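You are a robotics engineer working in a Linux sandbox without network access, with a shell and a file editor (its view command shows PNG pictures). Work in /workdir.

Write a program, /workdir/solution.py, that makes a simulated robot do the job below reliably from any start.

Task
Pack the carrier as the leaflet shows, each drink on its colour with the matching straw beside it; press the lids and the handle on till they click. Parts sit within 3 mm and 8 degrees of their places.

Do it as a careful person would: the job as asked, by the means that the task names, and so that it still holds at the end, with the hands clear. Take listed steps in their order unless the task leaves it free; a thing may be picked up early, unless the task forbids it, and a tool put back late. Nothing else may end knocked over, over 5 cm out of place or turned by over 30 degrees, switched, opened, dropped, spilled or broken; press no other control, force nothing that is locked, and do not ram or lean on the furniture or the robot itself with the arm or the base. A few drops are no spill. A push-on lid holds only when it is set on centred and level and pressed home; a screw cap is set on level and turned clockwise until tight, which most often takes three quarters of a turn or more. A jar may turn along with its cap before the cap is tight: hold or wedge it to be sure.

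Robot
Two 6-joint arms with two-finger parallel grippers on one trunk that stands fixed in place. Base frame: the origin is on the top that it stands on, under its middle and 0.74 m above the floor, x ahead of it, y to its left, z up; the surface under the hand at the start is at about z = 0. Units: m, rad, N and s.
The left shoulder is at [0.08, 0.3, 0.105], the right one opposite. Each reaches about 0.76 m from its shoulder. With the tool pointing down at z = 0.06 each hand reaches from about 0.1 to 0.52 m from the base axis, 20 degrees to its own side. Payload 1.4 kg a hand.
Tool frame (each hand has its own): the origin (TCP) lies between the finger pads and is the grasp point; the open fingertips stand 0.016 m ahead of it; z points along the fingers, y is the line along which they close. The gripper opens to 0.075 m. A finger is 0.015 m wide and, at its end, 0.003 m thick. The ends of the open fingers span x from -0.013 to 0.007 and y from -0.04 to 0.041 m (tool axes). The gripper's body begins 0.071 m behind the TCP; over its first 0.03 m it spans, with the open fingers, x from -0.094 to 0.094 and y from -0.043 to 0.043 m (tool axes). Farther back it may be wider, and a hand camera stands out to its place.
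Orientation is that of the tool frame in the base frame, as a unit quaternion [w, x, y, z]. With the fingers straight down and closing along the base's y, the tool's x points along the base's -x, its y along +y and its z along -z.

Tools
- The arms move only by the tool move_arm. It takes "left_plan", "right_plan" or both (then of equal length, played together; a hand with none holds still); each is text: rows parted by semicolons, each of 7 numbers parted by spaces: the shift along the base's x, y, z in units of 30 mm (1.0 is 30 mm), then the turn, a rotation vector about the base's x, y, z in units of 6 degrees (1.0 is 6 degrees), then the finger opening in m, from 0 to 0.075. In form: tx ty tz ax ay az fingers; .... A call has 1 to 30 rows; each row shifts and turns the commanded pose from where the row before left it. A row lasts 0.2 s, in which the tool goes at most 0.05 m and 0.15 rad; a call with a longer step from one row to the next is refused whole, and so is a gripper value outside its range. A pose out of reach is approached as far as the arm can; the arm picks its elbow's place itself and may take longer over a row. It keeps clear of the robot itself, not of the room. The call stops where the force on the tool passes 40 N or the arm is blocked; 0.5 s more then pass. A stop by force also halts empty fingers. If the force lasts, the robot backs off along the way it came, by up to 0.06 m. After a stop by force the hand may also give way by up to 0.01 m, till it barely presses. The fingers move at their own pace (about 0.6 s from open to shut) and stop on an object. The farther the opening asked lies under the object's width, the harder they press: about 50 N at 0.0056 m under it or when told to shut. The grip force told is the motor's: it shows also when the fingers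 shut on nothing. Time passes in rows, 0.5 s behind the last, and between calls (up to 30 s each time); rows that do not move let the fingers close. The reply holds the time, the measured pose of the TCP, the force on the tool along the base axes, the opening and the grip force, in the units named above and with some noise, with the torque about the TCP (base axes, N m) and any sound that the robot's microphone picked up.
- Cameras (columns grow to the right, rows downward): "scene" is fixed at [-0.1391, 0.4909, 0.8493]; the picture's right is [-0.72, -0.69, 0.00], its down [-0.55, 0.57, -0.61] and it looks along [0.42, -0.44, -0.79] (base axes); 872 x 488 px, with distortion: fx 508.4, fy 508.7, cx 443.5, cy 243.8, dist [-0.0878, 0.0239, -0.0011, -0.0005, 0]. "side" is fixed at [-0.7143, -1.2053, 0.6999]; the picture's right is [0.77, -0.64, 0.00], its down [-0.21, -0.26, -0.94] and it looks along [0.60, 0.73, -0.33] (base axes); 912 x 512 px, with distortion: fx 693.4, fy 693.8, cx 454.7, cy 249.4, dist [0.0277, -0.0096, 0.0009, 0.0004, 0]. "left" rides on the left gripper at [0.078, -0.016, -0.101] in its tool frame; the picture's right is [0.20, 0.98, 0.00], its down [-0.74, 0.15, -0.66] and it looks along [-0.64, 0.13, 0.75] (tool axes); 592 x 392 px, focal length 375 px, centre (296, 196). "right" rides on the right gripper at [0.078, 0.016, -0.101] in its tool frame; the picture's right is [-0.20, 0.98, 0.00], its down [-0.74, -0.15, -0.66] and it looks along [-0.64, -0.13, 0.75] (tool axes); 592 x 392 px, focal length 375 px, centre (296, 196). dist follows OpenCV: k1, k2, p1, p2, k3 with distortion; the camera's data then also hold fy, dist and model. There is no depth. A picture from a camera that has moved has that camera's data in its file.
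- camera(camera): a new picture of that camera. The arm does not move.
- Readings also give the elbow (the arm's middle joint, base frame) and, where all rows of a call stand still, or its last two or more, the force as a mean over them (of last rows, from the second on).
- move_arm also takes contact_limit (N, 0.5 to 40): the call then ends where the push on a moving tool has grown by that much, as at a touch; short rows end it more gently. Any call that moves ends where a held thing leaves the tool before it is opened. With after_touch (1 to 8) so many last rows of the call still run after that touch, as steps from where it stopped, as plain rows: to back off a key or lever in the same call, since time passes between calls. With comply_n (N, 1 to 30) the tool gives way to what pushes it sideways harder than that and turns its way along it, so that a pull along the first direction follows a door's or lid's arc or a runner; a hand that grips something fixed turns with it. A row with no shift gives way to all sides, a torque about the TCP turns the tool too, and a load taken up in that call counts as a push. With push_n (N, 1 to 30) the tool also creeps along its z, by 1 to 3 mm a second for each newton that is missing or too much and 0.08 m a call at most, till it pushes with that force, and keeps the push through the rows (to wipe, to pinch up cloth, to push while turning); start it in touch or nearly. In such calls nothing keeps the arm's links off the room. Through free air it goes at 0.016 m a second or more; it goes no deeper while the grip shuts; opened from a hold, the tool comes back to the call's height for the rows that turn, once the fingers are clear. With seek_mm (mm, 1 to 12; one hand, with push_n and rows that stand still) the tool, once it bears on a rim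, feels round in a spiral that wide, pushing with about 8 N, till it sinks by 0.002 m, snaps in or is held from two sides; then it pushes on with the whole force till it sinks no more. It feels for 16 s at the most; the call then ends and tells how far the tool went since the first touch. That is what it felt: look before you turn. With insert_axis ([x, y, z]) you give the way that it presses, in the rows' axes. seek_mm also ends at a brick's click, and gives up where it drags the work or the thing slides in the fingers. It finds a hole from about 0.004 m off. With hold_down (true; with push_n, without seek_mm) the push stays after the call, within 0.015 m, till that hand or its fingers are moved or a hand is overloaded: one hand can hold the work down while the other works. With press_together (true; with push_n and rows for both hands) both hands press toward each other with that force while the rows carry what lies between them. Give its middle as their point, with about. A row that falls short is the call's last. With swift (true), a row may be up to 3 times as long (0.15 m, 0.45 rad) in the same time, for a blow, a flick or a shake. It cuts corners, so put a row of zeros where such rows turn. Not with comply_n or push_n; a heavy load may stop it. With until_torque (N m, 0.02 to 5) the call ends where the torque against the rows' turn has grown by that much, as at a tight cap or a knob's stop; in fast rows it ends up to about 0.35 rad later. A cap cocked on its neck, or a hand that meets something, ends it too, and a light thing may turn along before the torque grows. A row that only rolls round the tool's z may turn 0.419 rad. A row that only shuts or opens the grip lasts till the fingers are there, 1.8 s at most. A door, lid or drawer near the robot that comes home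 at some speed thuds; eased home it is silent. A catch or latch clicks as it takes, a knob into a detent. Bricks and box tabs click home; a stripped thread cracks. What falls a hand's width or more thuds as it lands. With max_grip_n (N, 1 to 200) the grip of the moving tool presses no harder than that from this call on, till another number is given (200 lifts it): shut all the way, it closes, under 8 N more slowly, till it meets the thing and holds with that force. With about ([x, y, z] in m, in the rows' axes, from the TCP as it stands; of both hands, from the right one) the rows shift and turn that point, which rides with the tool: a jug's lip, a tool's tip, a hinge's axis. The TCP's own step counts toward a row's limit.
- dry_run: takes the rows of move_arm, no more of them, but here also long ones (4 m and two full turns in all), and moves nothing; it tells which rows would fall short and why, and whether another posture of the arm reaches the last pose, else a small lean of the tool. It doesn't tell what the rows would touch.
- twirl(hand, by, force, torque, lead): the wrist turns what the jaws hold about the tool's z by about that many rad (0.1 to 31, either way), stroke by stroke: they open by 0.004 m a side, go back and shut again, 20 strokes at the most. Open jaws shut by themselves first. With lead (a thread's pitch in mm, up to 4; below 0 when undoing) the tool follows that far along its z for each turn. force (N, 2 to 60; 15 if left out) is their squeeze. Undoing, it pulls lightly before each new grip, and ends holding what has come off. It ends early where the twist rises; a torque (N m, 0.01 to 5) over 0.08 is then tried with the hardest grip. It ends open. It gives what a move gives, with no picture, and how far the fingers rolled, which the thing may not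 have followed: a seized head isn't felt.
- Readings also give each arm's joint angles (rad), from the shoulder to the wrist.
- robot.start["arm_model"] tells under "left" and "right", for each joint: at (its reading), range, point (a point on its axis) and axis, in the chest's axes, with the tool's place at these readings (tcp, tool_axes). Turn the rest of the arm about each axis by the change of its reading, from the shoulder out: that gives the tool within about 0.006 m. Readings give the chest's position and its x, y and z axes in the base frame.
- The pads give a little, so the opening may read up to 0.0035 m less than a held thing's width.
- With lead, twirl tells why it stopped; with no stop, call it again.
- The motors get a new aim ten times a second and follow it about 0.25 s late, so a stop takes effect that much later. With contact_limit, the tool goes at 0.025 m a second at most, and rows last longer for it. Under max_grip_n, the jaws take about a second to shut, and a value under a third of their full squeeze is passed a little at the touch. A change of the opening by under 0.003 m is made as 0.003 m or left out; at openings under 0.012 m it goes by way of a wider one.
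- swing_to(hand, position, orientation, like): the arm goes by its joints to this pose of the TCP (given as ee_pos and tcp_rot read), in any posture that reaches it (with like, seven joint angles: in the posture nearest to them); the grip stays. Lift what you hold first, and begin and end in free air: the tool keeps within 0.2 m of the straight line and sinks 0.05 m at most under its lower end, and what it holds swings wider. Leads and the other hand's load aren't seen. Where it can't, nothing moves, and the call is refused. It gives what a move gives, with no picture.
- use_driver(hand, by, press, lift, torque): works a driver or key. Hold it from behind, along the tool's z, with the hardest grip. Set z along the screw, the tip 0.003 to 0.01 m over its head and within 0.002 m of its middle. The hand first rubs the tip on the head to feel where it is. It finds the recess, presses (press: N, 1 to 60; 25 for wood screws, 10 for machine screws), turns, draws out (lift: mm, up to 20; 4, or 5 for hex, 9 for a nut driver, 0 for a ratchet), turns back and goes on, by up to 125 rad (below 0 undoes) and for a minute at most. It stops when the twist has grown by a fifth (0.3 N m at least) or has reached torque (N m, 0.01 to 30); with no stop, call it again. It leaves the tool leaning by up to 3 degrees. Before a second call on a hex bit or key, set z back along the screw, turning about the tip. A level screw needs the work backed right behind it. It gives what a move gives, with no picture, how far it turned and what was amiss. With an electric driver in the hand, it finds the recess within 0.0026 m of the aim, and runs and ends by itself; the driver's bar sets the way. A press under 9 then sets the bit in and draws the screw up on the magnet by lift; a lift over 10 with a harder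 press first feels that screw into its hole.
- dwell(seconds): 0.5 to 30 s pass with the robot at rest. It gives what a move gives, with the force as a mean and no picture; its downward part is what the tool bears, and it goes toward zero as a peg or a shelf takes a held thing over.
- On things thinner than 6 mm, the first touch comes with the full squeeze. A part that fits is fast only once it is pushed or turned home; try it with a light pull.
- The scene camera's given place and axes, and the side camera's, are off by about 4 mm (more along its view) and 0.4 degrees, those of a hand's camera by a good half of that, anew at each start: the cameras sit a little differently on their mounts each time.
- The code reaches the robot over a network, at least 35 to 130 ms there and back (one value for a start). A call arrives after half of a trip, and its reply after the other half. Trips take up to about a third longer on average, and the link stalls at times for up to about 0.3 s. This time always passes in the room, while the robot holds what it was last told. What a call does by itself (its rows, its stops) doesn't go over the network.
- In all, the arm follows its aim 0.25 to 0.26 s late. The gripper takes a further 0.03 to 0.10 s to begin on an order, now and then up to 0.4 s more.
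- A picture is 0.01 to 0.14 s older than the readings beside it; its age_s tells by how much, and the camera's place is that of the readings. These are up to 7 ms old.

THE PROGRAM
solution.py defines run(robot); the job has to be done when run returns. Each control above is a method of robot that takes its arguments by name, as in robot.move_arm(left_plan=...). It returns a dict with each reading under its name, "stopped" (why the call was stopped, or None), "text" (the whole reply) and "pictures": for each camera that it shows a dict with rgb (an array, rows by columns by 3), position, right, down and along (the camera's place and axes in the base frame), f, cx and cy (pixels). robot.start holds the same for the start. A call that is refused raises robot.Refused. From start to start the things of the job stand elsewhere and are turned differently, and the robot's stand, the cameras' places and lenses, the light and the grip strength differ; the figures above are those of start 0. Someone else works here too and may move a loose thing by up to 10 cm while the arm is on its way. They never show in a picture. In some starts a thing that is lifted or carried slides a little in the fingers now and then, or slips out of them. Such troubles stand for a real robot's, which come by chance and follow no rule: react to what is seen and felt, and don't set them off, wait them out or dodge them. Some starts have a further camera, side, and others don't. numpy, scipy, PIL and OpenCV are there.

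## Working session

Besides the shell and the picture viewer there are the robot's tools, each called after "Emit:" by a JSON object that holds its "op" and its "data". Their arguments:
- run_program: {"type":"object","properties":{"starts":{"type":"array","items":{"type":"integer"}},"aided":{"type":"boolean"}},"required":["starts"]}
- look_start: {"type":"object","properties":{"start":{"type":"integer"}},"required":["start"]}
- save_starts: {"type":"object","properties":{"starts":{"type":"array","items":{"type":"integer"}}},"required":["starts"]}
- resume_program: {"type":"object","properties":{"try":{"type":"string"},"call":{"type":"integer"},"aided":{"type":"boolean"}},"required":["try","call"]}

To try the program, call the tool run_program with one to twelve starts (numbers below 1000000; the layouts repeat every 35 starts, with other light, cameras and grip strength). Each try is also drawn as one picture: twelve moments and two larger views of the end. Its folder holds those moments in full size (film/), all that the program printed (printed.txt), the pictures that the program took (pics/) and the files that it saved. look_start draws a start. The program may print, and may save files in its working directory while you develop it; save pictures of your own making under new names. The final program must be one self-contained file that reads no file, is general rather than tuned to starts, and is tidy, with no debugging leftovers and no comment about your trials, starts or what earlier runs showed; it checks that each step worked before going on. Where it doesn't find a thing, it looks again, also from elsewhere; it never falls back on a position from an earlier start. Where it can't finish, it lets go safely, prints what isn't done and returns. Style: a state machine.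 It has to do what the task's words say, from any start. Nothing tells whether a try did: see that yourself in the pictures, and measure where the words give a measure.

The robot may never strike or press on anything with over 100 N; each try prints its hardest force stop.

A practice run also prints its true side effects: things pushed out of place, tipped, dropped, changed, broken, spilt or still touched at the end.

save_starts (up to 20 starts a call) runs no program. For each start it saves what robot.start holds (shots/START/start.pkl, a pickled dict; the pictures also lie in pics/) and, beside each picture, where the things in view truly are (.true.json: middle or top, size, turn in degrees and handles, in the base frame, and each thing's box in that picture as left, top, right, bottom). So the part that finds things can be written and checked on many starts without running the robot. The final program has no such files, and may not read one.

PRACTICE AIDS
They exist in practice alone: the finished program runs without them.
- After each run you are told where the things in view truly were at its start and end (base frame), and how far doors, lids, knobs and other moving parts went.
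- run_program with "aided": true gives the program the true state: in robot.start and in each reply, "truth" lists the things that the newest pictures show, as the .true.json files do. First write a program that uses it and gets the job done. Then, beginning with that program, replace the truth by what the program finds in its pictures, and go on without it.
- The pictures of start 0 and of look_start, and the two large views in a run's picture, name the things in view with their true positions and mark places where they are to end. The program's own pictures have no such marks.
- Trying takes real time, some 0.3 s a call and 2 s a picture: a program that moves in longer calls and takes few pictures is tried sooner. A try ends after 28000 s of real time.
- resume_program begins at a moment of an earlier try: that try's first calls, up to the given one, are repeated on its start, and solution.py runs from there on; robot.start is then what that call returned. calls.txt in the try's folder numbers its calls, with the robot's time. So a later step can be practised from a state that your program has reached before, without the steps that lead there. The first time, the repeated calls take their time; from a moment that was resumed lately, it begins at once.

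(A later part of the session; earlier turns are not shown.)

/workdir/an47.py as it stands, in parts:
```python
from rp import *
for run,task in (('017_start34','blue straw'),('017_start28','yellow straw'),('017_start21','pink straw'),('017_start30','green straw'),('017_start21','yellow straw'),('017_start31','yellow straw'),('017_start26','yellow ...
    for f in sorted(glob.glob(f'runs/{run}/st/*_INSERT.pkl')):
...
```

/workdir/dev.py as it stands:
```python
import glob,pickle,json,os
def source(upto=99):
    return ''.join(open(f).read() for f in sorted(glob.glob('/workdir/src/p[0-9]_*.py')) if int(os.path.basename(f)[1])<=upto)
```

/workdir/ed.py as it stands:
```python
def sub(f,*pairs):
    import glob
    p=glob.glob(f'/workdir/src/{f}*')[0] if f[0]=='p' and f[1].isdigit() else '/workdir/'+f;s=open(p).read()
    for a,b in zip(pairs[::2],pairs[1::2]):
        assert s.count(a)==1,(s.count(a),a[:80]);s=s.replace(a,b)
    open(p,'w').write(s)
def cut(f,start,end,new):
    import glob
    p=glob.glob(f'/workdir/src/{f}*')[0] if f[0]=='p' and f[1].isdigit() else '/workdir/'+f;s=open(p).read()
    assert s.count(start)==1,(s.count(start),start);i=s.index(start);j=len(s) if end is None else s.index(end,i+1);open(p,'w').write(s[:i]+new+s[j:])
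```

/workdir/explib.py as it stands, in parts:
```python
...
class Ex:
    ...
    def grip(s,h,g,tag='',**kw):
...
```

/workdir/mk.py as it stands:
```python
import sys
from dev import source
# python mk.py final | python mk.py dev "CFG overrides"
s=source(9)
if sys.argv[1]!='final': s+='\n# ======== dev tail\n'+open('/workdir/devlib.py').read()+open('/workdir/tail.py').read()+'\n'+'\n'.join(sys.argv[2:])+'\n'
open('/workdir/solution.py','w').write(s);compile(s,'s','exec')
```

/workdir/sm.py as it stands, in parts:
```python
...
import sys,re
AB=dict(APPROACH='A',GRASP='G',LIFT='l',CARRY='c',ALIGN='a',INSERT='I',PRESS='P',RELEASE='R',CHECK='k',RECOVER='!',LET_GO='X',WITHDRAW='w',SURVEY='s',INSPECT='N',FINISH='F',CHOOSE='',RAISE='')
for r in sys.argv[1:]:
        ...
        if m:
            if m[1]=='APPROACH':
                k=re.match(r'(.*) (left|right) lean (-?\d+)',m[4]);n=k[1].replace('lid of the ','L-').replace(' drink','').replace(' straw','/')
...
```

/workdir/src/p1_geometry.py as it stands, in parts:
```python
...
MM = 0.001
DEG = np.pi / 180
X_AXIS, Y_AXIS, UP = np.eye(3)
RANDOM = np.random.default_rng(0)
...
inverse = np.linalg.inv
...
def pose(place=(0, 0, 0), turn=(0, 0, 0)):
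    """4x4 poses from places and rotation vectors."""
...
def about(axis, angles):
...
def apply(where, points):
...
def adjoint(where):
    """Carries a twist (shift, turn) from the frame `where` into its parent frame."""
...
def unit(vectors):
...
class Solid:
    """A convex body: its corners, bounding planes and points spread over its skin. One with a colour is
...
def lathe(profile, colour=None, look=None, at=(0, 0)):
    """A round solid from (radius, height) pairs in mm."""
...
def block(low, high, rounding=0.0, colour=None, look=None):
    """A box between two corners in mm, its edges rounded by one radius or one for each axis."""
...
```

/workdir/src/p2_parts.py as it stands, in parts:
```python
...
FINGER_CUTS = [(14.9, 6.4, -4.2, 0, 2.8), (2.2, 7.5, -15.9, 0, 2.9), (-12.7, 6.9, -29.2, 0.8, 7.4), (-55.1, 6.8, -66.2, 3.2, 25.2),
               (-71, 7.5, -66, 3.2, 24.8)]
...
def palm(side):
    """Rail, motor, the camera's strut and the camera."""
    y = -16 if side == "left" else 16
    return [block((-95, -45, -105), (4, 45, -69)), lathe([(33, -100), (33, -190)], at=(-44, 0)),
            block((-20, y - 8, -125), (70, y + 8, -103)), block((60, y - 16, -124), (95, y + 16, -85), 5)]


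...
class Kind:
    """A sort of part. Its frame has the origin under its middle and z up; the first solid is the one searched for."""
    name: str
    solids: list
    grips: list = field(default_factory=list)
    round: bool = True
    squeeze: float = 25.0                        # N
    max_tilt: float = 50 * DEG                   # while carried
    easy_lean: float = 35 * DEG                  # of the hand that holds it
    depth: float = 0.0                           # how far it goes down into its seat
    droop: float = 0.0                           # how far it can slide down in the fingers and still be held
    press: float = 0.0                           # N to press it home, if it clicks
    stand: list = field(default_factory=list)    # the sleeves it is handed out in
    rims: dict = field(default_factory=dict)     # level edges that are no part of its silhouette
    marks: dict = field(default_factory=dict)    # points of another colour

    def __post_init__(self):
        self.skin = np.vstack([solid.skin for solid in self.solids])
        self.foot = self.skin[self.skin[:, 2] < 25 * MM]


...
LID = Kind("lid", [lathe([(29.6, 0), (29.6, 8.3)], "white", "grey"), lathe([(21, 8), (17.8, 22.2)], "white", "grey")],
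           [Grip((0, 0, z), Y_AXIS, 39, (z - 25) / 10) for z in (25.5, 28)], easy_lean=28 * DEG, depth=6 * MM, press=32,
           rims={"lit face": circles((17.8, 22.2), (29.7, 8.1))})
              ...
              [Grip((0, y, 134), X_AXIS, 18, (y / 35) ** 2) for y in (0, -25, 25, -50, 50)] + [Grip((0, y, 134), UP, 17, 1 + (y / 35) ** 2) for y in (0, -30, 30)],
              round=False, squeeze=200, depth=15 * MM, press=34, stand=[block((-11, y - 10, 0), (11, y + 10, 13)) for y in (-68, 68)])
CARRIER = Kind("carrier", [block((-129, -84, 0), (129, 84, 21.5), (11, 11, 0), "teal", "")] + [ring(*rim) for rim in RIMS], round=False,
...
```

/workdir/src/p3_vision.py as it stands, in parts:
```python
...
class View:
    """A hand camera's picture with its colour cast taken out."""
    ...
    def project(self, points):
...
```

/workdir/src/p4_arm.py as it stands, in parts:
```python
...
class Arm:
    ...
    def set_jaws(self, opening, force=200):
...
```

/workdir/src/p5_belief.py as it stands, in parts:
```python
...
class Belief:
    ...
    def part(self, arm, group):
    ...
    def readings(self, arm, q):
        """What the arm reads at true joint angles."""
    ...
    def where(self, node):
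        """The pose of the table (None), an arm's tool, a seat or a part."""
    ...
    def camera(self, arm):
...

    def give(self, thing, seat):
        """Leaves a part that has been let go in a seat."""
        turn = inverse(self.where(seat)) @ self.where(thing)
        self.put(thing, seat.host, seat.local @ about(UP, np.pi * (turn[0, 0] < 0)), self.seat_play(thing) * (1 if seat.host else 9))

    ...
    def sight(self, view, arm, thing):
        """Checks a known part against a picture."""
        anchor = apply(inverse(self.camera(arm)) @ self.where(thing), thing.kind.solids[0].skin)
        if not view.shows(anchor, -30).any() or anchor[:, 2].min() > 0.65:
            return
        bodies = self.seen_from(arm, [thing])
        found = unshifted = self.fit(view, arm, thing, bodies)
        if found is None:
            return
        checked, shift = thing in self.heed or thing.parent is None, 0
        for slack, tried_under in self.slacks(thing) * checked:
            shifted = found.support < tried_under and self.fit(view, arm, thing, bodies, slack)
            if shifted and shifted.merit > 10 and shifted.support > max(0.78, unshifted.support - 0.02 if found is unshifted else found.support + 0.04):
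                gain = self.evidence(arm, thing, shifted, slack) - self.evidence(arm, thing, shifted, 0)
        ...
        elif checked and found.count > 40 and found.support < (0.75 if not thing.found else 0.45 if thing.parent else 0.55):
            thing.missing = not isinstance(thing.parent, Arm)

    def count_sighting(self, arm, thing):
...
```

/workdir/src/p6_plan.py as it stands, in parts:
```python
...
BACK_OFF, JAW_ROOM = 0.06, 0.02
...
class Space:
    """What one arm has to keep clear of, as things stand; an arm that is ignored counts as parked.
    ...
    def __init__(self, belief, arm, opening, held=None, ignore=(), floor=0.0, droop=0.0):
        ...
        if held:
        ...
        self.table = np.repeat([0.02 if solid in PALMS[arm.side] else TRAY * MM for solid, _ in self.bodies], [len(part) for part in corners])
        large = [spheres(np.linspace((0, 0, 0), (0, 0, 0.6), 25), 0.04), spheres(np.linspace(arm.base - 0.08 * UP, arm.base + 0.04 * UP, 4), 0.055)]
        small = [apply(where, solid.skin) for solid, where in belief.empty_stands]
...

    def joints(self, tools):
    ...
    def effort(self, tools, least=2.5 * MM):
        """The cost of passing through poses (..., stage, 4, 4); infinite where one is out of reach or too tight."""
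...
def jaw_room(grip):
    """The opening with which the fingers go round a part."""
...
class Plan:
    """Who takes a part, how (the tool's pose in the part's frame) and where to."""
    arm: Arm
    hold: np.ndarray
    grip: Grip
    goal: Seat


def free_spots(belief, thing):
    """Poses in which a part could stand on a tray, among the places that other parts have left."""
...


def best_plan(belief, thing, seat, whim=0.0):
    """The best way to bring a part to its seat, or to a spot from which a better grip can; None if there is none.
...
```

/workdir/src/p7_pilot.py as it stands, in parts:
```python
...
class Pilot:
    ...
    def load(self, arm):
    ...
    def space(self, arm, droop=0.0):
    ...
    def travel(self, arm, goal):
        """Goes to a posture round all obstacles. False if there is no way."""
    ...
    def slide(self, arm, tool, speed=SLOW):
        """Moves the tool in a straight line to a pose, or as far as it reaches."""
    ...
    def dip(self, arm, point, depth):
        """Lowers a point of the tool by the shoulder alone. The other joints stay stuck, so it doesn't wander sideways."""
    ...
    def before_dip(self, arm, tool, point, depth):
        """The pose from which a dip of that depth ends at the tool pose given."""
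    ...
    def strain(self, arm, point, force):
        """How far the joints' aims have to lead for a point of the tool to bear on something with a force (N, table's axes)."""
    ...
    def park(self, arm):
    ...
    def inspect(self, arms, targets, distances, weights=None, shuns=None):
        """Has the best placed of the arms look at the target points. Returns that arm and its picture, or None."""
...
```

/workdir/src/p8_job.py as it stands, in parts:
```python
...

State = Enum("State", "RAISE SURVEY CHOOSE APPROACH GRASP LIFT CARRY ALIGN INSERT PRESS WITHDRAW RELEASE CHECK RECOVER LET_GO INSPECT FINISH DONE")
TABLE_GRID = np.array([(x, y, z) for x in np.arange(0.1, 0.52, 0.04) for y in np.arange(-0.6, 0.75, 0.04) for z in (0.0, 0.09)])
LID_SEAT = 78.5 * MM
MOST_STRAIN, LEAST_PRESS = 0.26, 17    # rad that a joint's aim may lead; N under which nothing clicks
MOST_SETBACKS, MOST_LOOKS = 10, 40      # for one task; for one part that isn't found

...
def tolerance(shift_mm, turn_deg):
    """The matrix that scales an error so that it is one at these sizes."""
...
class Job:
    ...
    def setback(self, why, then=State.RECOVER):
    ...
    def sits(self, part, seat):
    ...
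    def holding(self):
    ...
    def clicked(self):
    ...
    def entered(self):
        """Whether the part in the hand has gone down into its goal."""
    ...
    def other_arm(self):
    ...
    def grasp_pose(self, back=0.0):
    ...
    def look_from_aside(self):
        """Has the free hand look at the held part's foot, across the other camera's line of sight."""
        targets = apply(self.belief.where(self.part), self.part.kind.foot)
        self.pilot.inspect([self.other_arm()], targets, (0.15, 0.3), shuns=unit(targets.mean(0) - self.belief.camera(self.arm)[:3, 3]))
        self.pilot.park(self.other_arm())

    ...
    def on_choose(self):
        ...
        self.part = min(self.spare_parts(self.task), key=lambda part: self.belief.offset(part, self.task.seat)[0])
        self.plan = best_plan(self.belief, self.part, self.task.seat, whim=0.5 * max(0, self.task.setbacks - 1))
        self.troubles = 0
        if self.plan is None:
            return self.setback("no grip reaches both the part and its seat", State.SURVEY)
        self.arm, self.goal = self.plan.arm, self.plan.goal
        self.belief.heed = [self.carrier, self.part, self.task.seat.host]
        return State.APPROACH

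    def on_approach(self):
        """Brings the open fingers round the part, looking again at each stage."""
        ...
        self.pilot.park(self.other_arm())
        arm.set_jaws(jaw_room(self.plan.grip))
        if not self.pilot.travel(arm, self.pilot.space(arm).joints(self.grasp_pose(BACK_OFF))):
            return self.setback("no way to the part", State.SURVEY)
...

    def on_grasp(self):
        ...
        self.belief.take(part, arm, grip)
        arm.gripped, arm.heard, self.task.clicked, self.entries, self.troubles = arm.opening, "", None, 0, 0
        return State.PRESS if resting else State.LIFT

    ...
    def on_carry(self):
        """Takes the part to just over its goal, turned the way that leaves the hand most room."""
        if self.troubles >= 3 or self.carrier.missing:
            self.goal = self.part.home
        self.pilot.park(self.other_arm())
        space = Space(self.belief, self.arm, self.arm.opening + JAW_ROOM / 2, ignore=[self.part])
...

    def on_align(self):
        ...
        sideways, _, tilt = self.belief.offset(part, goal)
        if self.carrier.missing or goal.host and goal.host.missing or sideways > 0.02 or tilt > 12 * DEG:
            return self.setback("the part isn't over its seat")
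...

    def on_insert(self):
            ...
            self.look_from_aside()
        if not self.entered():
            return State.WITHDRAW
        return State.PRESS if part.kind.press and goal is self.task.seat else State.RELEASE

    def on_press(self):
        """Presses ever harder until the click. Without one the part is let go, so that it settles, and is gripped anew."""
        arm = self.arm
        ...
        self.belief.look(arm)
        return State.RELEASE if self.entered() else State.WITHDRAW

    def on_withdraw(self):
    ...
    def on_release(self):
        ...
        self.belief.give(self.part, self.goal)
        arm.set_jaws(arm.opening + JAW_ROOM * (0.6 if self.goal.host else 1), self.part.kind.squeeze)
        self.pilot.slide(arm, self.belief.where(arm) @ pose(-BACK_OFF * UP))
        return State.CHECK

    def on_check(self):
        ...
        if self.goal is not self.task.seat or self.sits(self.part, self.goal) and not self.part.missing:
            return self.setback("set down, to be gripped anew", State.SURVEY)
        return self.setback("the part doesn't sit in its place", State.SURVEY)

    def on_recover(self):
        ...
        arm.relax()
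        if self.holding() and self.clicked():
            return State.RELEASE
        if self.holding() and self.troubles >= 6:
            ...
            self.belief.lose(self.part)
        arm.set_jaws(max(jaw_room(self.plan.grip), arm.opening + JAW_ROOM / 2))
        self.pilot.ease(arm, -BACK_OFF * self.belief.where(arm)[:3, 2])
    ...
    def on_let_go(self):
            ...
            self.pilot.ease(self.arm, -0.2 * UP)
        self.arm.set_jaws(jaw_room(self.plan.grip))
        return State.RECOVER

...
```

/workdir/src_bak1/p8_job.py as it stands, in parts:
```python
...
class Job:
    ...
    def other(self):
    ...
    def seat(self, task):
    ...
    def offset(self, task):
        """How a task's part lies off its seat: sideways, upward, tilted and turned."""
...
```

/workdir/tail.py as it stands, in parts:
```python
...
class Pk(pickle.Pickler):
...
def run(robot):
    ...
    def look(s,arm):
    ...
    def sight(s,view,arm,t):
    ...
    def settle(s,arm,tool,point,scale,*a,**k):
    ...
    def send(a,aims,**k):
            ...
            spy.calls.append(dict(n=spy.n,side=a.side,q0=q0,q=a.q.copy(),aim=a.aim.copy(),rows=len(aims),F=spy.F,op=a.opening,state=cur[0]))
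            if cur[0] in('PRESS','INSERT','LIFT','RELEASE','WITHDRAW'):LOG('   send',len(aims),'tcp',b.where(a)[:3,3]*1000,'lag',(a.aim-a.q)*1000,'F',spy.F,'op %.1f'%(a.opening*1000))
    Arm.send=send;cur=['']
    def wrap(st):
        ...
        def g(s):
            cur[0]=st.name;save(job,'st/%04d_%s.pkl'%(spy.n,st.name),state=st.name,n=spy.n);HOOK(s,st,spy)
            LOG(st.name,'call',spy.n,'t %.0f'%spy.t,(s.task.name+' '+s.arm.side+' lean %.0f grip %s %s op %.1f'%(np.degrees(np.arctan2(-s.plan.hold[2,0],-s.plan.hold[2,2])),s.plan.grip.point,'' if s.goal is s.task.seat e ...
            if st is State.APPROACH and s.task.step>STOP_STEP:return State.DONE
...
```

View /workdir/view/a.png

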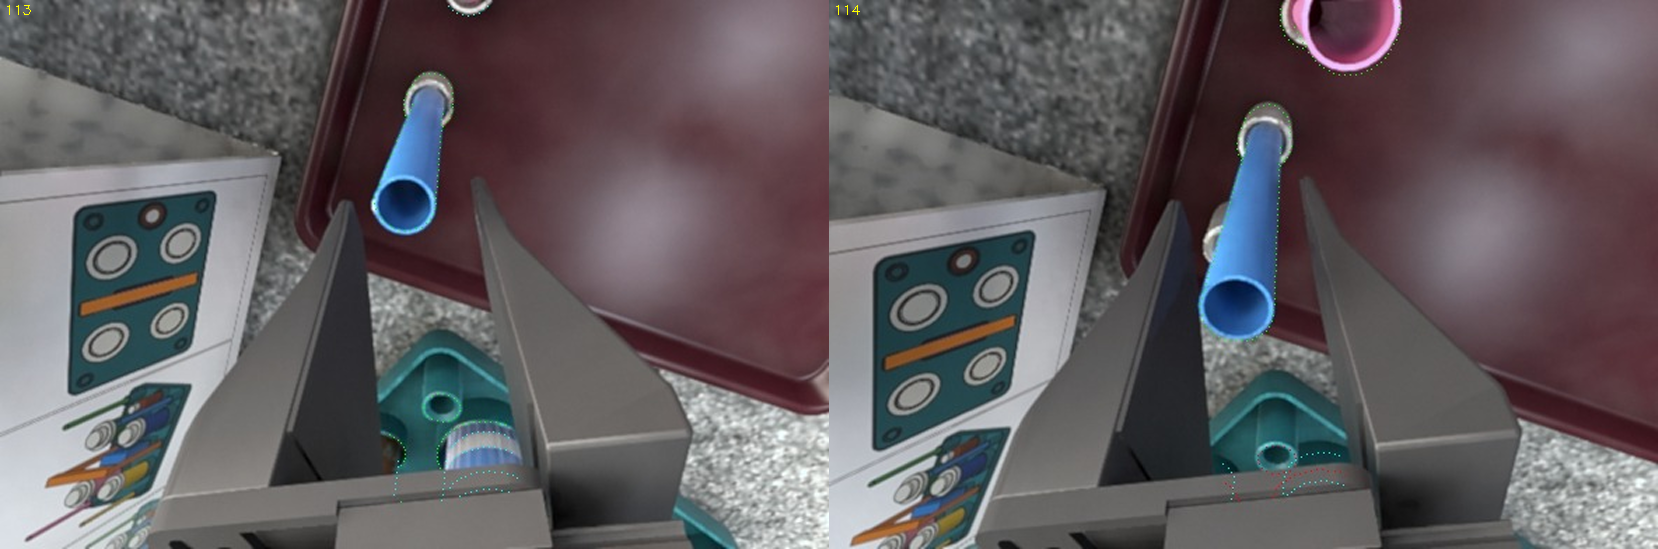

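```bash
cd /workdir && cat > an48.py <<'EOF'
from rp import *
ims=[]
for run,n in (('017_start30',114),('017_start34',178),('017_start21',60),('017_start26',5),('017_start27',100),('017_start33',70)):
    d=load(f'runs/{run}/st/look{n:03d}.pkl');b=d['job'].belief;arm=next(a for a in b.arms if a.side==d['side']);v=View(d['pic'])
    im=np.ascontiguousarray(np.asarray(d['pic']['rgb'])[...,::-1]);T=inverse(b.camera(arm))@b.where(arm)
    for (x,z),c in (((4,-69),(0,0,255)),((9,-66),(0,255,0)),((14,-66),(255,0,0))):
        P=np.array([(x,y,z) for y in np.arange(-50,51,3)])*MM
        for p in v.project(apply(T,P)):cv2.circle(im,tuple(int(k) for k in p),1,c,-1)
    cv2.putText(im,'%s %.0f'%(d['side'],arm.opening*1000),(5,270),0,0.6,(0,255,255),2);ims.append(im[250:])
cv2.imwrite('view/a.png',cv2.resize(np.vstack([np.hstack(ims[k:k+2]) for k in (0,2,4)]),None,fx=1.3,fy=1.3))
EOF
OMP_NUM_THREADS=1 timeout 100 python an48.py
```

```text
(no output)
```

View /workdir/view/a.png

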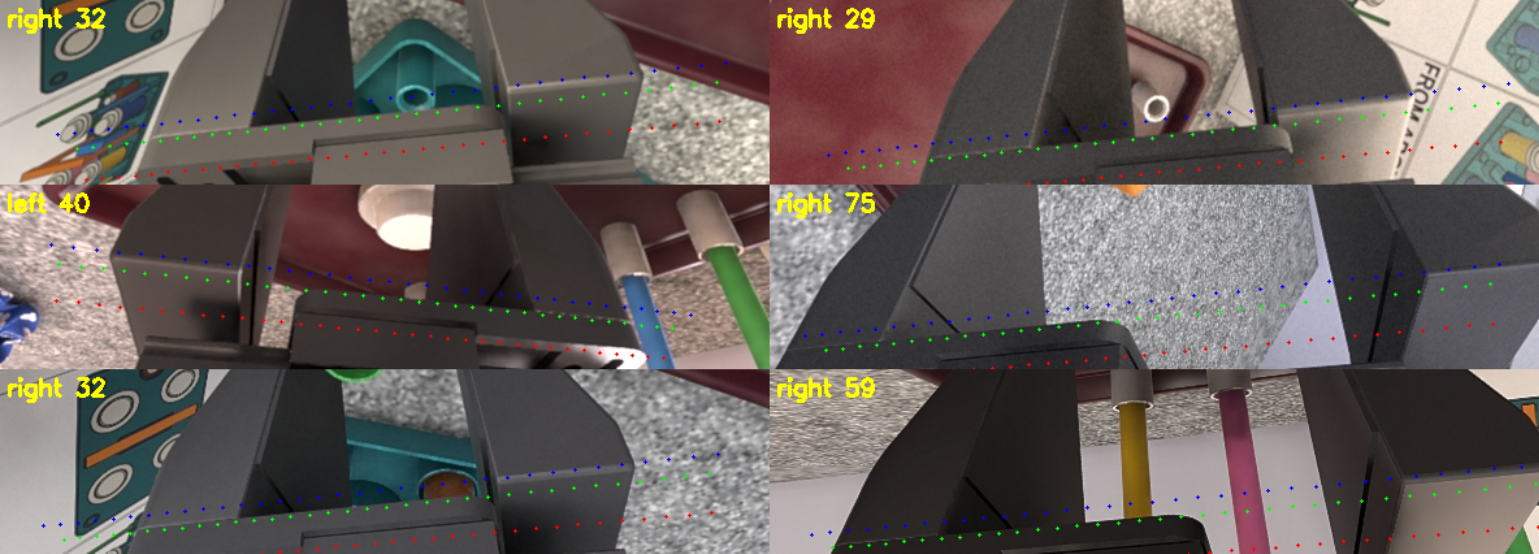

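```bash
cd /workdir && cat > e9.py <<'EOF'
from ed import *
sub('p2','''    return [block((-95, -45, -105), (4, 45, -69)), lathe(''','''    rail = Solid([(x, side_y, z) for x, z in ((-95, -105), (-95, -69), (9, -66), (4, -105)) for side_y in (-45, 45)])
    return [rail, lathe(''',
'''(z - 25) / 10) for z in (25.5, 28)]''','''(z - 25) / 10) for z in (26.3, 28)]''',
'''    stand: list = field(''','''    crown: float = 0.0                           # the height of a flat top that shut fingertips can press on
    stand: list = field(''',
'''round=False, squeeze=200, depth=15 * MM, press=34, stand=[block((-11, y - 10, 0), (11, y + 10, 13)) for y in (-68, 68)])''',
'''round=False, squeeze=200, depth=15 * MM, press=34, crown=142.5 * MM,
              stand=[block((-11, y - 10, 0), (11, y + 10, 13)) for y in (-68, 68)])''')
sub('p5','''    def give(self, thing, seat):''','''    def feel_rim(self, thing, seat):
        """Takes in that a held part which didn't go in bears on its seat's rim."""
        rates = (adjoint(inverse(self.where(thing))) @ (self.rates(thing) - self.rates(seat.host)))[2]
        miss = seat.depth - self.offset(thing, seat)[1]
        if abs(miss) < 3.5 * MM:
            gain = self.covariance @ rates / (rates @ self.covariance @ rates + (0.4 * MM) ** 2)
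            self.state += gain * miss
            self.covariance -= np.outer(gain, rates @ self.covariance)

    def give(self, thing, seat):''',
'''            thing.missing = not isinstance(thing.parent, Arm)
''','''            covered = thing.parent is not None and any(other.parent is thing and not other.missing for other in self.things)
            thing.missing = not isinstance(thing.parent, Arm) and not covered
''')
sub('p6','''arm.base + 0.04 * UP, 4), 0.055)]''','''arm.base + 0.04 * UP, 4), 0.063)]''',
'''    """Who takes a part, how (the tool's pose in the part's frame) and where to."""
    arm: Arm
    hold: np.ndarray
    grip: Grip
    goal: Seat
''','''    """Who takes a part, how (the tool's pose in the part's frame) and where to. With no grip, the shut fingers only press on it."""
    arm: Arm
    hold: np.ndarray
    grip: Grip
    goal: Seat

    @property
    def opening(self):
        return jaw_room(self.grip) if self.grip else 0.0
''','''def free_spots(belief, thing):''','''def best_push(belief, thing, seat, whim=0.0):
    """The most upright way to set the shut fingertips on top of a part; None if there is none."""
    tip, near, far = np.array(FINGER_CUTS[0][:3]) * MM
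    leans = np.arange(-40, 41, 5) * DEG
    edges = np.outer(np.where(leans > 0, near, far), X_AXIS) + tip * UP
    tools = pose(thing.kind.crown * UP) @ about(UP, np.arange(0, 360, 10) * DEG)[:, None] @ about(Y_AXIS, np.pi - leans) @ pose(-edges)
    stages = pose(np.outer([0, BACK_OFF / 2], UP)) @ (belief.where(thing) @ tools)[:, :, None]
    costs = np.array([Space(belief, arm, 0.0, ignore=[thing, *belief.arms]).effort(stages) for arm in belief.arms])
    costs += (leans / (20 * DEG)) ** 2 + whim * RANDOM.random(costs.shape)
    k, *tool = np.unravel_index(costs.argmin(), costs.shape)
    return Plan(belief.arms[k], tools[tuple(tool)], None, seat) if np.isfinite(costs.min()) else None


def free_spots(belief, thing):''')
sub('p8','''INSERT PRESS WITHDRAW''','''INSERT TOUCH PRESS WITHDRAW''',
'''MOST_STRAIN, LEAST_PRESS = 0.26, 17    # rad that a joint's aim may lead; N under which nothing clicks
''','''MOST_STRAIN, LEAST_PRESS = 0.21, 20     # rad that a joint's aim may lead; N under which a click isn't to be expected
''',
'''        """Has the free hand look at the held part's foot, across the other camera's line of sight."""
        targets = apply(self.belief.where(self.part), self.part.kind.foot)
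        self.pilot.inspect([self.other_arm()], targets, (0.15, 0.3), shuns=unit(targets.mean(0) - self.belief.camera(self.arm)[:3, 3]))
''','''        """Has the free hand look at the held part, at its foot above all, across the other camera's line of sight."""
        skin, where = self.part.kind.skin, self.belief.where(self.part)
        shuns = unit(where[:3, 3] - self.belief.camera(self.arm)[:3, 3])
        for distances in ((0.15, 0.3), (0.25, 0.45)):
            if self.pilot.inspect([self.other_arm()], apply(where, skin), distances, np.exp(-skin[:, 2] / 0.03), shuns):
                break
''',
'''        self.plan = best_plan(self.belief, self.part, self.task.seat, whim=0.5 * max(0, self.task.setbacks - 1))
''','''        whim = 0.5 * max(0, self.task.setbacks - 1)
        pushable = self.part.kind.crown and self.sits(self.part, self.task.seat) and self.task.setbacks % 4 != 3
        self.plan = pushable and best_push(self.belief, self.part, self.task.seat, whim) or best_plan(self.belief, self.part, self.task.seat, whim)
''','''        return State.APPROACH

''','''        return State.APPROACH if self.plan.grip else State.TOUCH

''','''        arm.set_jaws(jaw_room(self.plan.grip))
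        if not''','''        arm.set_jaws(self.plan.opening)
        if not''',
'''        if not self.entered():
            return State.WITHDRAW
        return State.PRESS if part.kind.press and goal is self.task.seat else State.RELEASE

''','''        if self.entered():
            return State.PRESS if part.kind.press and goal is self.task.seat else State.RELEASE
        if goal.host and goal.depth > 0.01:
            self.belief.feel_rim(part, goal)
        return State.WITHDRAW

    def on_touch(self):
        """Sets the shut fingertips on a part that sits in its seat but hasn't clicked."""
        arm = self.arm

        def over(height):
            return pose(height * UP) @ self.grasp_pose()

        self.pilot.park(self.other_arm())
        arm.set_jaws(0, 25)
        if not self.pilot.travel(arm, self.pilot.space(arm).joints(over(BACK_OFF / 2))):
            return self.setback("no way to the part", State.SURVEY)
        self.belief.look(arm)
        self.pilot.slide(arm, over(8 * MM))
        self.belief.look(arm)
        if self.part.missing or not self.sits(self.part, self.goal):
            return self.setback("the part isn't where it was")
        tip = apply(inverse(self.plan.hold), self.part.kind.crown * UP[None])[0]
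        self.pilot.settle(arm, self.pilot.before_dip(arm, over(0), tip, 5 * MM), tip, tolerance((1.2, 1.2, 2.5), 5))
        self.pilot.dip(arm, tip, 7 * MM)
        arm.heard = ""
        return State.PRESS

''',
'''Without one the part is let go, so that it settles, and is gripped anew."""''','''Without one the part is let go, so that it settles, and is pressed another way."""''',
'''        return State.RELEASE if self.entered() else State.WITHDRAW
''','''        return State.WITHDRAW if self.holding() and not self.entered() else State.RELEASE
''','''"set down, to be gripped anew"''','''"set down, to be taken up another way"''',
'''        if self.troubles >= 3 or self.carrier.missing:
            self.goal = self.part.home
''','''        if self.troubles >= 3:
            self.goal = self.part.home
        elif self.carrier.missing:
            return self.setback("the carrier isn't where it was", State.SURVEY)
''','''        if self.carrier.missing or goal.host and goal.host.missing or sideways''','''        if goal.host and (self.carrier.missing or goal.host.missing) or sideways''',
'''        arm.set_jaws(max(jaw_room(self.plan.grip), arm.opening + JAW_ROOM / 2))''','''        arm.set_jaws(max(self.plan.opening, arm.opening + JAW_ROOM / 2))''',
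'''        self.arm.set_jaws(jaw_room(self.plan.grip))
''','''        self.arm.set_jaws(self.plan.opening)
''','''        if self.holding() and self.clicked():
''','''        if self.clicked() and (self.holding() or not self.plan.grip):
''')
sub('tail.py','''s.plan.grip.point,''','''s.plan.grip and s.plan.grip.point,''',"cur[0] in('PRESS',","cur[0] in('TOUCH','PRESS',")
sub('sm.py',"if m[1]=='APPROACH':","if m[1] in('APPROACH','TOUCH'):","AB=dict(","AB=dict(TOUCH='T',")
EOF
python e9.py && grep -n "def clicked" -A5 src/p8_job.py && python an46.py lid | cut -c1-250 | tail -14
```

```text
101:    def clicked(self):
102-        if self.part.kind.press and self.goal is self.task.seat and "snap" in self.arm.heard:
103-            self.task.clicked = self.part
104-        return self.task.clicked is self.part
105-
106-    def entered(self):
016_start10 
016_start11 
017_start21 l15: 13/10 13/13 14/16 * 19/20 24/21 | l7: 21/9 25/12 33/16 * 33/20 35/23 | l7: 28/9 35/13 40/17 * 45/21 50/23 | l15: 11/9 11/14 11/17 * 14/20 21/21
017_start22 l15: 14/10 23/14 32/18 * 41/22 44/24 | l15: 10/11 15/15 24/20 * 31/23 38/26 | l22: 32/11 52/15 72/18 * 91/20 110/24 | l15: 11/11 16/15 23/20 * 31/23 38/24
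017_start23 l15: 10/9 9/13 14/20 * 20/22 26/25 | l15: 8/11 9/14 15/18 * 21/22 26/22 | l22: 23/10 41/16 * 58/20 75/20 | l15: 13/11 13/15 * 13/19 18/21
017_start24 l15: 5/11 9/15 16/18 * 23/23 30/26 | l15: 10/10 14/14 21/19 * 25/22 33/25 | l15: 11/12 18/17 25/17 * 33/21 40/22 | l22: 33/10 53/16 72/18 * 93/21 109/24
017_start26 r15: 11/11 18/14 26/18 * 27/21 34/26 | r30: 52/11 81/15 * 109/18 135/24 | r15: 11/10 17/14 23/18 * 31/22 35/24 | r22: 30/12 49/14 69/18 * 80/22 98/25
017_start27 r15: 11/10 20/14 22/18 * 33/21 41/23 | r22: 38/15 53/12 * 74/19 93/20 | r15: 21/9 27/13 32/17 * 39/20 47/23 | r22: 38/10 53/12 70/18 * 86/20 98/23
017_start28 l15: 39/9 49/11 57/14 * 61/18 71/22 | l15: 24/6 33/11 38/14 45/19 * 48/22 54/24 | l15: 26/10 35/13 45/16 * 59/20 67/21 | l7: 15/10 19/15 22/18 * 29/21 32/23
017_start30 r22: 38/11 58/14 74/17 * 92/22 106/23 | r15: 12/10 15/14 22/17 * 27/22 29/24 | r15: 11/11 15/14 17/20 * 21/22 27/24 | r15: 13/10 21/15 29/18 * 36/21 43/22
017_start31 l15: 14/11 23/15 31/18 * 39/22 47/24 | l15: 13/11 22/15 31/20 * 39/23 48/24 | l15: 14/11 13/14 20/18 * 28/20 35/22 | l22: 33/12 55/16 73/18 * 94/20 113/23
017_start32 l15: 8/12 8/15 15/18 * 21/22 28/24 | l15: 7/10 15/15 22/18 * 25/21 31/23 | l15: 12/11 11/16 12/17 * 18/21 22/22 | l22: 23/12 41/16 59/20 * 77/21 96/24
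017_start33 r30: 55/11 85/15 114/18 * 142/22 170/25 | l22: 36/9 55/15 74/16 * 91/20 108/24 | r15: 16/10 24/14 * 29/17 36/22 | r22: 40/8 54/9 74/16 * 87/20 106/23
017_start34 l7: 11/8 11/12 11/16 * 11/20 12/24 | l15: 17/11 26/12 36/18 * 40/20 49/23 | l15: 13/11 20/15 28/19 * 40/20 47/21 | l15: 15/12 23/15 32/19 * 44/20 52/22
```

```bash
cd /workdir && cat > e10.py <<'EOF'
from ed import *
sub('p8','''        if self.clicked() and (self.holding() or not self.plan.grip):
''','''        if (self.holding() or not self.plan.grip) and self.clicked():
''','''        arm.heard = ""
        return State.PRESS
''','''        return State.PRESS
''','''        self.arm, self.goal = self.plan.arm, self.plan.goal
''','''        self.arm, self.goal = self.plan.arm, self.plan.goal
        self.arm.heard = ""
''','''        arm.gripped, arm.heard, self.task.clicked, self.entries, self.troubles = arm.opening, "", None, 0, 0''',
'''        arm.gripped, self.task.clicked, self.entries, self.troubles = arm.opening, None, 0, 0''',
'''        arm.set_jaws(arm.opening + JAW_ROOM * (0.6 if self.goal.host else 1), self.part.kind.squeeze)
''','''        if self.plan.grip:
            arm.set_jaws(arm.opening + JAW_ROOM * (0.6 if self.goal.host else 1), self.part.kind.squeeze)
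''')
EOF
python e10.py; cat > an49.py <<'EOF'
from rp import *
for run in sorted(os.listdir('runs')):
    if not run.startswith(('017','015')):continue
    fs=sorted(glob.glob(f'runs/{run}/st/*_INSPECT.pkl'))
    if not fs:continue
    j=load(fs[-1])['job'];b=j.belief;t=j.tasks[-1];t0=time.time();p=best_push(b,t.parts[0],t.seat)
    if p is None:print(run,None);continue
    T=b.where(t.parts[0])@p.hold;sp=j.pilot.space(p.arm);q=sp.joints(T);p.arm.q=b.readings(p.arm,q);p.arm.aim=p.arm.q
    st=j.pilot.strain(p.arm,(inverse(T)@b.where(t.parts[0]))[:3,3],-UP)
    print(run,p.arm.side,'lean %.0f'%np.degrees(np.arccos(-T[2,2])),np.degrees(q).round(),'F %.0f'%(MOST_STRAIN/abs(st).max()),'%.1fs'%(time.time()-t0))
EOF
OMP_NUM_THREADS=1 timeout 500 python an49.py
```

```text
015_start11 left lean 15 [-25.   0.  95.  71.   0.  -2.] F 63 0.1s
015_start12 left lean 15 [-20.   3.  92.  71.   1.  -4.] F 61 0.1s
015_start13 left lean 15 [-13.  13.  80.  72.  -1.   4.] F 52 0.0s
015_start15 left lean 15 [-42.  18.  73.  74.  -1.   1.] F 49 0.0s
015_start16 left lean 15 [-16.   6.  89.  71.  -1.   2.] F 58 0.0s
015_start17 right lean 15 [36. 21. 68. 76.  0.  2.] F 47 0.1s
015_start18 left lean 15 [-15.   4.  91.  71.   0.  -1.] F 60 0.1s
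015_start19 left lean 15 [-37.  18.  74.  74.   0.  -3.] F 49 0.0s
015_start20 left lean 15 [-21.   3.  92.  71.  -1.   4.] F 60 0.1s
015_start9 left lean 15 [-39.  19.  71.  75.  -0.   0.] F 48 0.1s
017_start21 left lean 10 [-18.   7.  87.  77.  -1.   1.] F 62 0.1s
017_start22 left lean 15 [-17.  12.  81.  72.  -1.   2.] F 53 0.0s
017_start23 left lean 15 [-16.   9.  85.  71.  -1.   3.] F 55 0.0s
017_start24 left lean 15 [-22.   4.  91.  71.   0.  -2.] F 59 0.0s
017_start26 left lean 20 [-44.  22.  69.  69.  -2.   2.] F 44 0.1s
017_start27 left lean 20 [-43.  28.  61.  72.  -0.  -0.] F 42 0.0s
017_start28 left lean 10 [-14.   9.  84.  77.   1.  -4.] F 60 0.1s
017_start30 right lean 20 [48. 21. 70. 69.  1. -2.] F 45 0.0s
017_start31 left lean 15 [-21.   1.  93.  71.  -1.   2.] F 63 0.1s
017_start32 left lean 15 [-15.  -3.  98.  71.  -1.   2.] F 63 0.1s
017_start33 left lean 15 [-43.  17.  74.  74.   1.  -4.] F 49 0.0s
017_start34 left lean 15 [-21.  -2.  96.  71.  -1.   3.] F 63 0.1s
```

```bash
cd /workdir && grep -n "^APPROACH.*handle\|^CHOOSE" runs/017_start32/log.txt | tail -11 | head -4; ls runs/017_start32/st | grep CHOOSE | tail -7
```

```text
1081:CHOOSE call 449 t 692 yellow straw right lean 30 grip (0, 0, 115)  op 23.1
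1082:APPROACH call 449 t 692 handle right lean 45 grip (0, 25, 134)  op 23.1
1158:CHOOSE call 487 t 752 handle right lean 45 grip (0, 25, 134)  op 29.1
1159:APPROACH call 487 t 752 handle right lean 45 grip (0, 25, 134)  op 29.1
0423_CHOOSE.pkl
0449_CHOOSE.pkl
0487_CHOOSE.pkl
0502_CHOOSE.pkl
0519_CHOOSE.pkl
0534_CHOOSE.pkl
0556_CHOOSE.pkl
```

```bash
cd /workdir && python mk.py dev "MAX_REC=8" "RESUME='/workdir/runs/017_start32/st/0487_CHOOSE.pkl'" && sed -n 485,489p runs/017_start32/calls.txt | cut -c1-120
```

```text
485 749.1 s move_arm
486 751.9 s move_arm
487 751.9 s camera
488 754.7 s move_arm
489 755.7 s move_arm
```

Emit:
{"op": "resume_program", "data": {"try": "017_start32", "call": 487, "aided": true}}

```text
start 32: the program ran to its end; ended at 800 s after 26 calls; force stops 0; side effects: none; picture: runs/018_start32/film.png
truly, at the start (base frame, m): cup carrier middle [0.318, 0.233, 0.022], turned -7.0 degrees; jelly drink middle [0.214, 0.467, 0.046], turned -77.0 degrees; wide straw middle [0.47, -0.085, 0.078], turned -90.0 degrees; jelly drink middle [0.272, 0.597, 0.046], turned -77.0 degrees; wide straw middle [0.47, 0.005, 0.078], turned -90.0 degrees; jelly drink middle [0.297, 0.485, 0.046], turned -77.0 degrees; wide straw middle [0.47, -0.13, 0.078], turned -90.0 degrees; jelly drink middle [0.189, 0.579, 0.046], turned -77.0 degrees; wide straw middle [0.47, -0.04, 0.078], turned -90.0 degrees; tall ice pack middle [0.365, 0.618, 0.038], turned -77.0 degrees; syrup bottle middle [0.39, 0.506, 0.039], turned -77.0 degrees; drink lid middle [0.265, -0.007, 0.014], turned -90.0 degrees; drink lid middle [0.265, -0.095, 0.014], turned -90.0 degrees; drink lid middle [0.36, -0.007, 0.014], turned -90.0 degrees; drink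 lid middle [0.36, -0.095, 0.014], turned -90.0 degrees; carrier handle middle [0.38, -0.18, 0.074], turned -90.0 degrees
truly, at the end (base frame, m): cup carrier middle [0.318, 0.233, 0.022], turned -7.0 degrees; jelly drink middle [0.262, 0.284, 0.05], turned -128.0 degrees; wide straw middle [0.216, 0.313, 0.082], turned 2.0 degrees; jelly drink middle [0.383, 0.268, 0.05], turned -146.0 degrees; wide straw middle [0.437, 0.284, 0.082], turned -37.0 degrees; jelly drink middle [0.251, 0.199, 0.05], turned -129.0 degrees; wide straw middle [0.199, 0.181, 0.082], turned -83.0 degrees; jelly drink middle [0.372, 0.184, 0.05], turned -159.0 degrees; wide straw middle [0.42, 0.153, 0.082], turned -52.0 degrees; tall ice pack middle [0.317, 0.232, 0.042], turned 172.0 degrees; syrup bottle middle [0.424, 0.22, 0.043], turned -114.0 degrees; drink lid middle [0.372, 0.184, 0.097], turned -9.0 degrees; drink lid middle [0.262, 0.284, 0.097], turned -6.0 degrees; drink lid middle [0.383, 0.268, 0.097], turned -23.0 degrees; drink lid middle [0.251, 0.199, 0.097], turned -96.0 degrees; carrier handle middle [0.318, 0.233, 0.078], turned -8.0 degrees
done 15 calls 513 looks 148
```

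```bash
cd /workdir && grep -v "^     " runs/018_start32/log.txt | cut -c1-190 | head -40
```

```text
resume
CHOOSE call 487 t 0 handle right lean 45 grip (0, 25, 134)  op 29.1
TOUCH call 487 t 0 handle left lean 15 grip None  op 23.0
   send 33 tcp [ 258.5 -575.9  319.2] lag [ -0.2  -3.    4.3 -10.4 -14.7  13. ] F [ 2.8 -1.7  3.1] op 29.1
   send 1 tcp [254.  579.7 323.1] lag [ -1.7 -12.2   1.2 -20.1   6.2   9.9] F [-0.6  1.6 -0.2] op 0.1
   send 17 tcp [326.  228.9 198.4] lag [-4.8  6.5  0.4  4.4  9.2 11.2] F [-3.4  1.5 -4.3] op 0.1
  look 142 left 0.5s part handle seen 1 true [318. 234.  79.] tilt 0 yaw -8.0 err-vs-host [-0.1 -0.6  0.5] | off [-0.1  0.3  0.1] tilt 0.1 doubt [0.5 0.5 0.2] missing [] unknown 0
   send 7 tcp [326.3 231.1 175. ] lag [  3.8 -19.2  19.6 -14.6   9.9  10.8] F [ 3.4 -1.9  2.8] op 0.1
  look 143 left 0.4s part handle seen 1 true [318. 234.  79.] tilt 0 yaw -8.0 err-vs-host [-0.1 -0.7  0.5] | off [-0.   0.2  0.1] tilt 0.1 doubt [0.5 0.5 0.2] missing [] unknown 0
   send 1 tcp [324.1 232.2 172.9] lag [  3.7 -16.4  16.7 -11.2   7.6  11.5] F [ 4.1 -1.9  3.7] op 0.1
   send 1 tcp [322.5 232.9 171.8] lag [  3.6 -15.   14.7  -9.6   6.8  13.8] F [ 4.  -1.5  3. ] op 0.1
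  settle 2 steps [-3.9  1.7 -3.8] [ 0.1 -0.8 -0.3] -> [-0.4  0.1 -0.5] [-0.2 -1.2 -0.2] 0.5
   send 6 tcp [323.8 233.2 166.8] lag [ 3.  20.8 14.1 -9.9  6.5  6.7] F [-1.9  0.3  2.1] op 0.1
PRESS call 497 t 771 handle left lean 15 grip None  op 0.1
   send 3 tcp [324.4 233.3 166.1] lag [ 1.5 43.6 42.3  0.7  9.6  7.1] F [-3.  -0.2 10. ] op 0.1
   TEXT None ['heard: snap']
   send 3 tcp [323.3 232.5 164.6] lag [ 2.8 52.6 54.5  2.5 12.6  7.1] F [-0.3  0.1 15.2] op 0.1
   send 3 tcp [323.3 232.8 164.2] lag [ 1.8 65.  67.7  7.8 13.7  7.4] F [-1.2 -1.1 19.7] op 0.1
   send 4 tcp [323.7 232.9 165.9] lag [ 0.9  2.4  3.8 -9.  -0.1 -1.3] F [-0.9 -0.7  2. ] op 0.1
RELEASE call 501 t 776 handle left lean 15 grip None  op 0.1
   send 12 tcp [312.3 237.5 224.4] lag [ 1.9  8.7 -9.8  6.5  0.5  3.6] F [-4.7  0.5 -4.1] op 0.1
CHECK call 502 t 779 handle left lean 15 grip None  op 0.1
  look 144 left 0.4s part handle seen 1 true [318. 233.  78.] tilt 0 yaw -8.0 err-vs-host [-0.6 -0.   1.4] | off [-0.3 -0.1 -0.1] tilt 0.2 doubt [0.6 0.5 0.3] missing [] unknown 0
SURVEY call 503 t 779 handle left lean 15 grip None  op 0.1
CHOOSE call 503 t 779 handle left lean 15 grip None  op 0.1
INSPECT call 503 t 779 
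  look 145 left 0.6s  missing [] unknown 0
  look 146 left 0.5s  missing [] unknown 0
  look 147 left 0.4s  missing [] unknown 0
  look 148 left 0.4s  missing [] unknown 0
FINISH call 512 t 795 
```

```bash
cd /workdir && python lg.py 017_start31 "ice pack" s | cut -c1-170 | sed -n 4,16p; python lg.py 017_start24 "handle" s | cut -c1-170 | sed -n 4,12p;  python lg.py 017_start23 "ice pack" s | cut -c1-170 | sed -n 6,13p; python lg.py 017_start31 "lid of the yellow" s | cut -c1-170 | sed -n 6,14p
```

```text
GRASP 252 t397 op 41.8
 look 77 left seen 1 true [396. 590. 38.] tilt 0 yaw -100.0 err-vs-host [3.1 0.5 0.6]
 settle 3 steps [1.6 -1.4 -0.8] [-0.5 -0. 0.5] -> [-0.4 -0.9 -0.6] [-0.3 0.3 0.2] 1.1
LIFT 257 t402 op 21.6
 send 7 tcp [404.9 588. 86.7] lag [-1.1 -22. -19.3 2.4 -11. 5.8] F [-0.9 -0.4 -3.1] op 21.2
 SHIFT ice pack held [0.4 -4.3 -19.9] [-1.2 -0.2 0.4]
 look 78 left seen 1 true [396. 589. 41.] tilt 0 yaw -99.0 err-vs-host [5.3 -0.1 -0.3] | off [-57.3 -394.1 -2.5] tilt 0.8 doubt [0.8 2. 1.5]
CARRY 259 t405 op 21.2
ALIGN 262 t416 op 21.2
 look 79 left seen 1 true [323. 198. 73.] tilt 1 yaw 178.0 err-vs-host [-0.2 -0.8 0.1] | off [2.3 0.7 29.9] tilt 0.3 doubt [0.5 1.4 1.1]
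 look 80 left seen 1 true [325. 198. 64.] tilt 1 yaw 178.0 err-vs-host [0. -1. 0.3] | off [-0.8 1. 21.1] tilt 1.2 doubt [0.4 1.2 0.9]
 look 81 right seen 1 true [325. 198. 64.] tilt 1 yaw 178.0 err-vs-host [-0.1 -0.3 0.9] | off [-0.7 0.2 21.7] tilt 1.2 doubt [0.3 0.5 0.3]
 settle 6 steps [1.2 -0.3 0.3] [-0.5 -0.3 0.1] -> [-0.1 0. -2.1] [-0.2 0.6 0.5] 1.2
GRASP 444 t688 op 38.1
 look 128 right seen 1 true [380. -180. 74.] tilt 0 yaw -90.0 err-vs-host [1.4 0.2 0.8]
 settle 2 steps [-0.2 -1.1 -0.8] [0. -0.1 0.1] -> [-0.4 -1. 0.4] [0.3 0.1 -0. ] 1.1
LIFT 448 t692 op 17.0
 send 8 tcp [390.8 -179.5 170.3] lag [3.7 10.7 -24.7 19.7 -9.8 -7.2] F [-3.4 -3.1 -3.7] op 17.0
 SHIFT handle held [-0.5 -4.5 -7.2] [-1.9 0.2 -0. ]
 look 129 right seen 1 true [383. -182. 100.] tilt 2 yaw -90.0 err-vs-host [1.6 0.9 0.6] | off [118.1 -352.9 21.2] tilt 2.5 doubt [1.2 2.2 0.8]
CARRY 450 t694 op 17.0
SETBACK no way to the seat
 settle 2 steps [0.7 -1.3 -2.1] [-0. -0.1 0.2] -> [0.6 -0. 1.3] [0.6 -0. -0.3] 1.0
LIFT 254 t381 op 21.6
 send 7 tcp [399.2 606.3 98.2] lag [2.8 -30.4 -6.1 -2.2 -15.1 -3.6] F [-1.2 -1. -4. ] op 21.6
 look 77 left seen 1 true [395. 606. 65.] tilt 0 yaw -86.0 err-vs-host [2.7 -0.1 1.2] | off [380.2 -105.9 23. ] tilt 0.3 doubt [0.6 1. 0.8]
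CARRY 256 t383 op 21.6
ALIGN 259 t392 op 21.6
 SHIFT ice pack held [0. 1. -4.4] [0.7 -0. 0. ]
 look 78 left seen 1 true [365. 211. 68.] tilt 2 yaw -78.0 err-vs-host [1.3 1.1 0. ] | off [0.6 3.5 24.8] tilt 1.4 doubt [0.5 1.2 0.9]
 settle 2 steps [-0.9 1.3 -1.4] [0.3 0.6 0.2] -> [0.3 -0.6 1.5] [-0.5 0.3 0.3] 1.1
LIFT 135 t231 op 40.0
 send 7 tcp [364. -5.8 54.1] lag [0.9 -28.4 -16.9 8.9 7.4 -5.5] F [0. 0.9 -3.6] op 40.0
 look 46 left seen 1 true [360. -5. 38.] tilt 0 yaw -90.0 err-vs-host [-2.1 -0.2 -1.1] | off [-16.4 -245.1 -59.7] tilt 0.7 doubt [0.7 0.6 1. ]
CARRY 137 t233 op 40.0
ALIGN 139 t239 op 39.6
 SHIFT lid 2 held [-0.1 0.1 -5.3] [0.1 0.1 -0.1]
 look 47 left seen 1 true [386. 238. 113.] tilt 1 yaw -63.0 err-vs-host [-0.8 -0.1 -1.1] | off [-0.5 -1.1 15.3] tilt 0.4 doubt [0.7 0.6 1. ]
 look 48 left seen 1 true [386. 238. 109.] tilt 2 yaw -63.0 err-vs-host [-0.5 0.2 -0.9] | off [0. -0.8 11.5] tilt 1.3 doubt [0.6 0.5 0.8]
```

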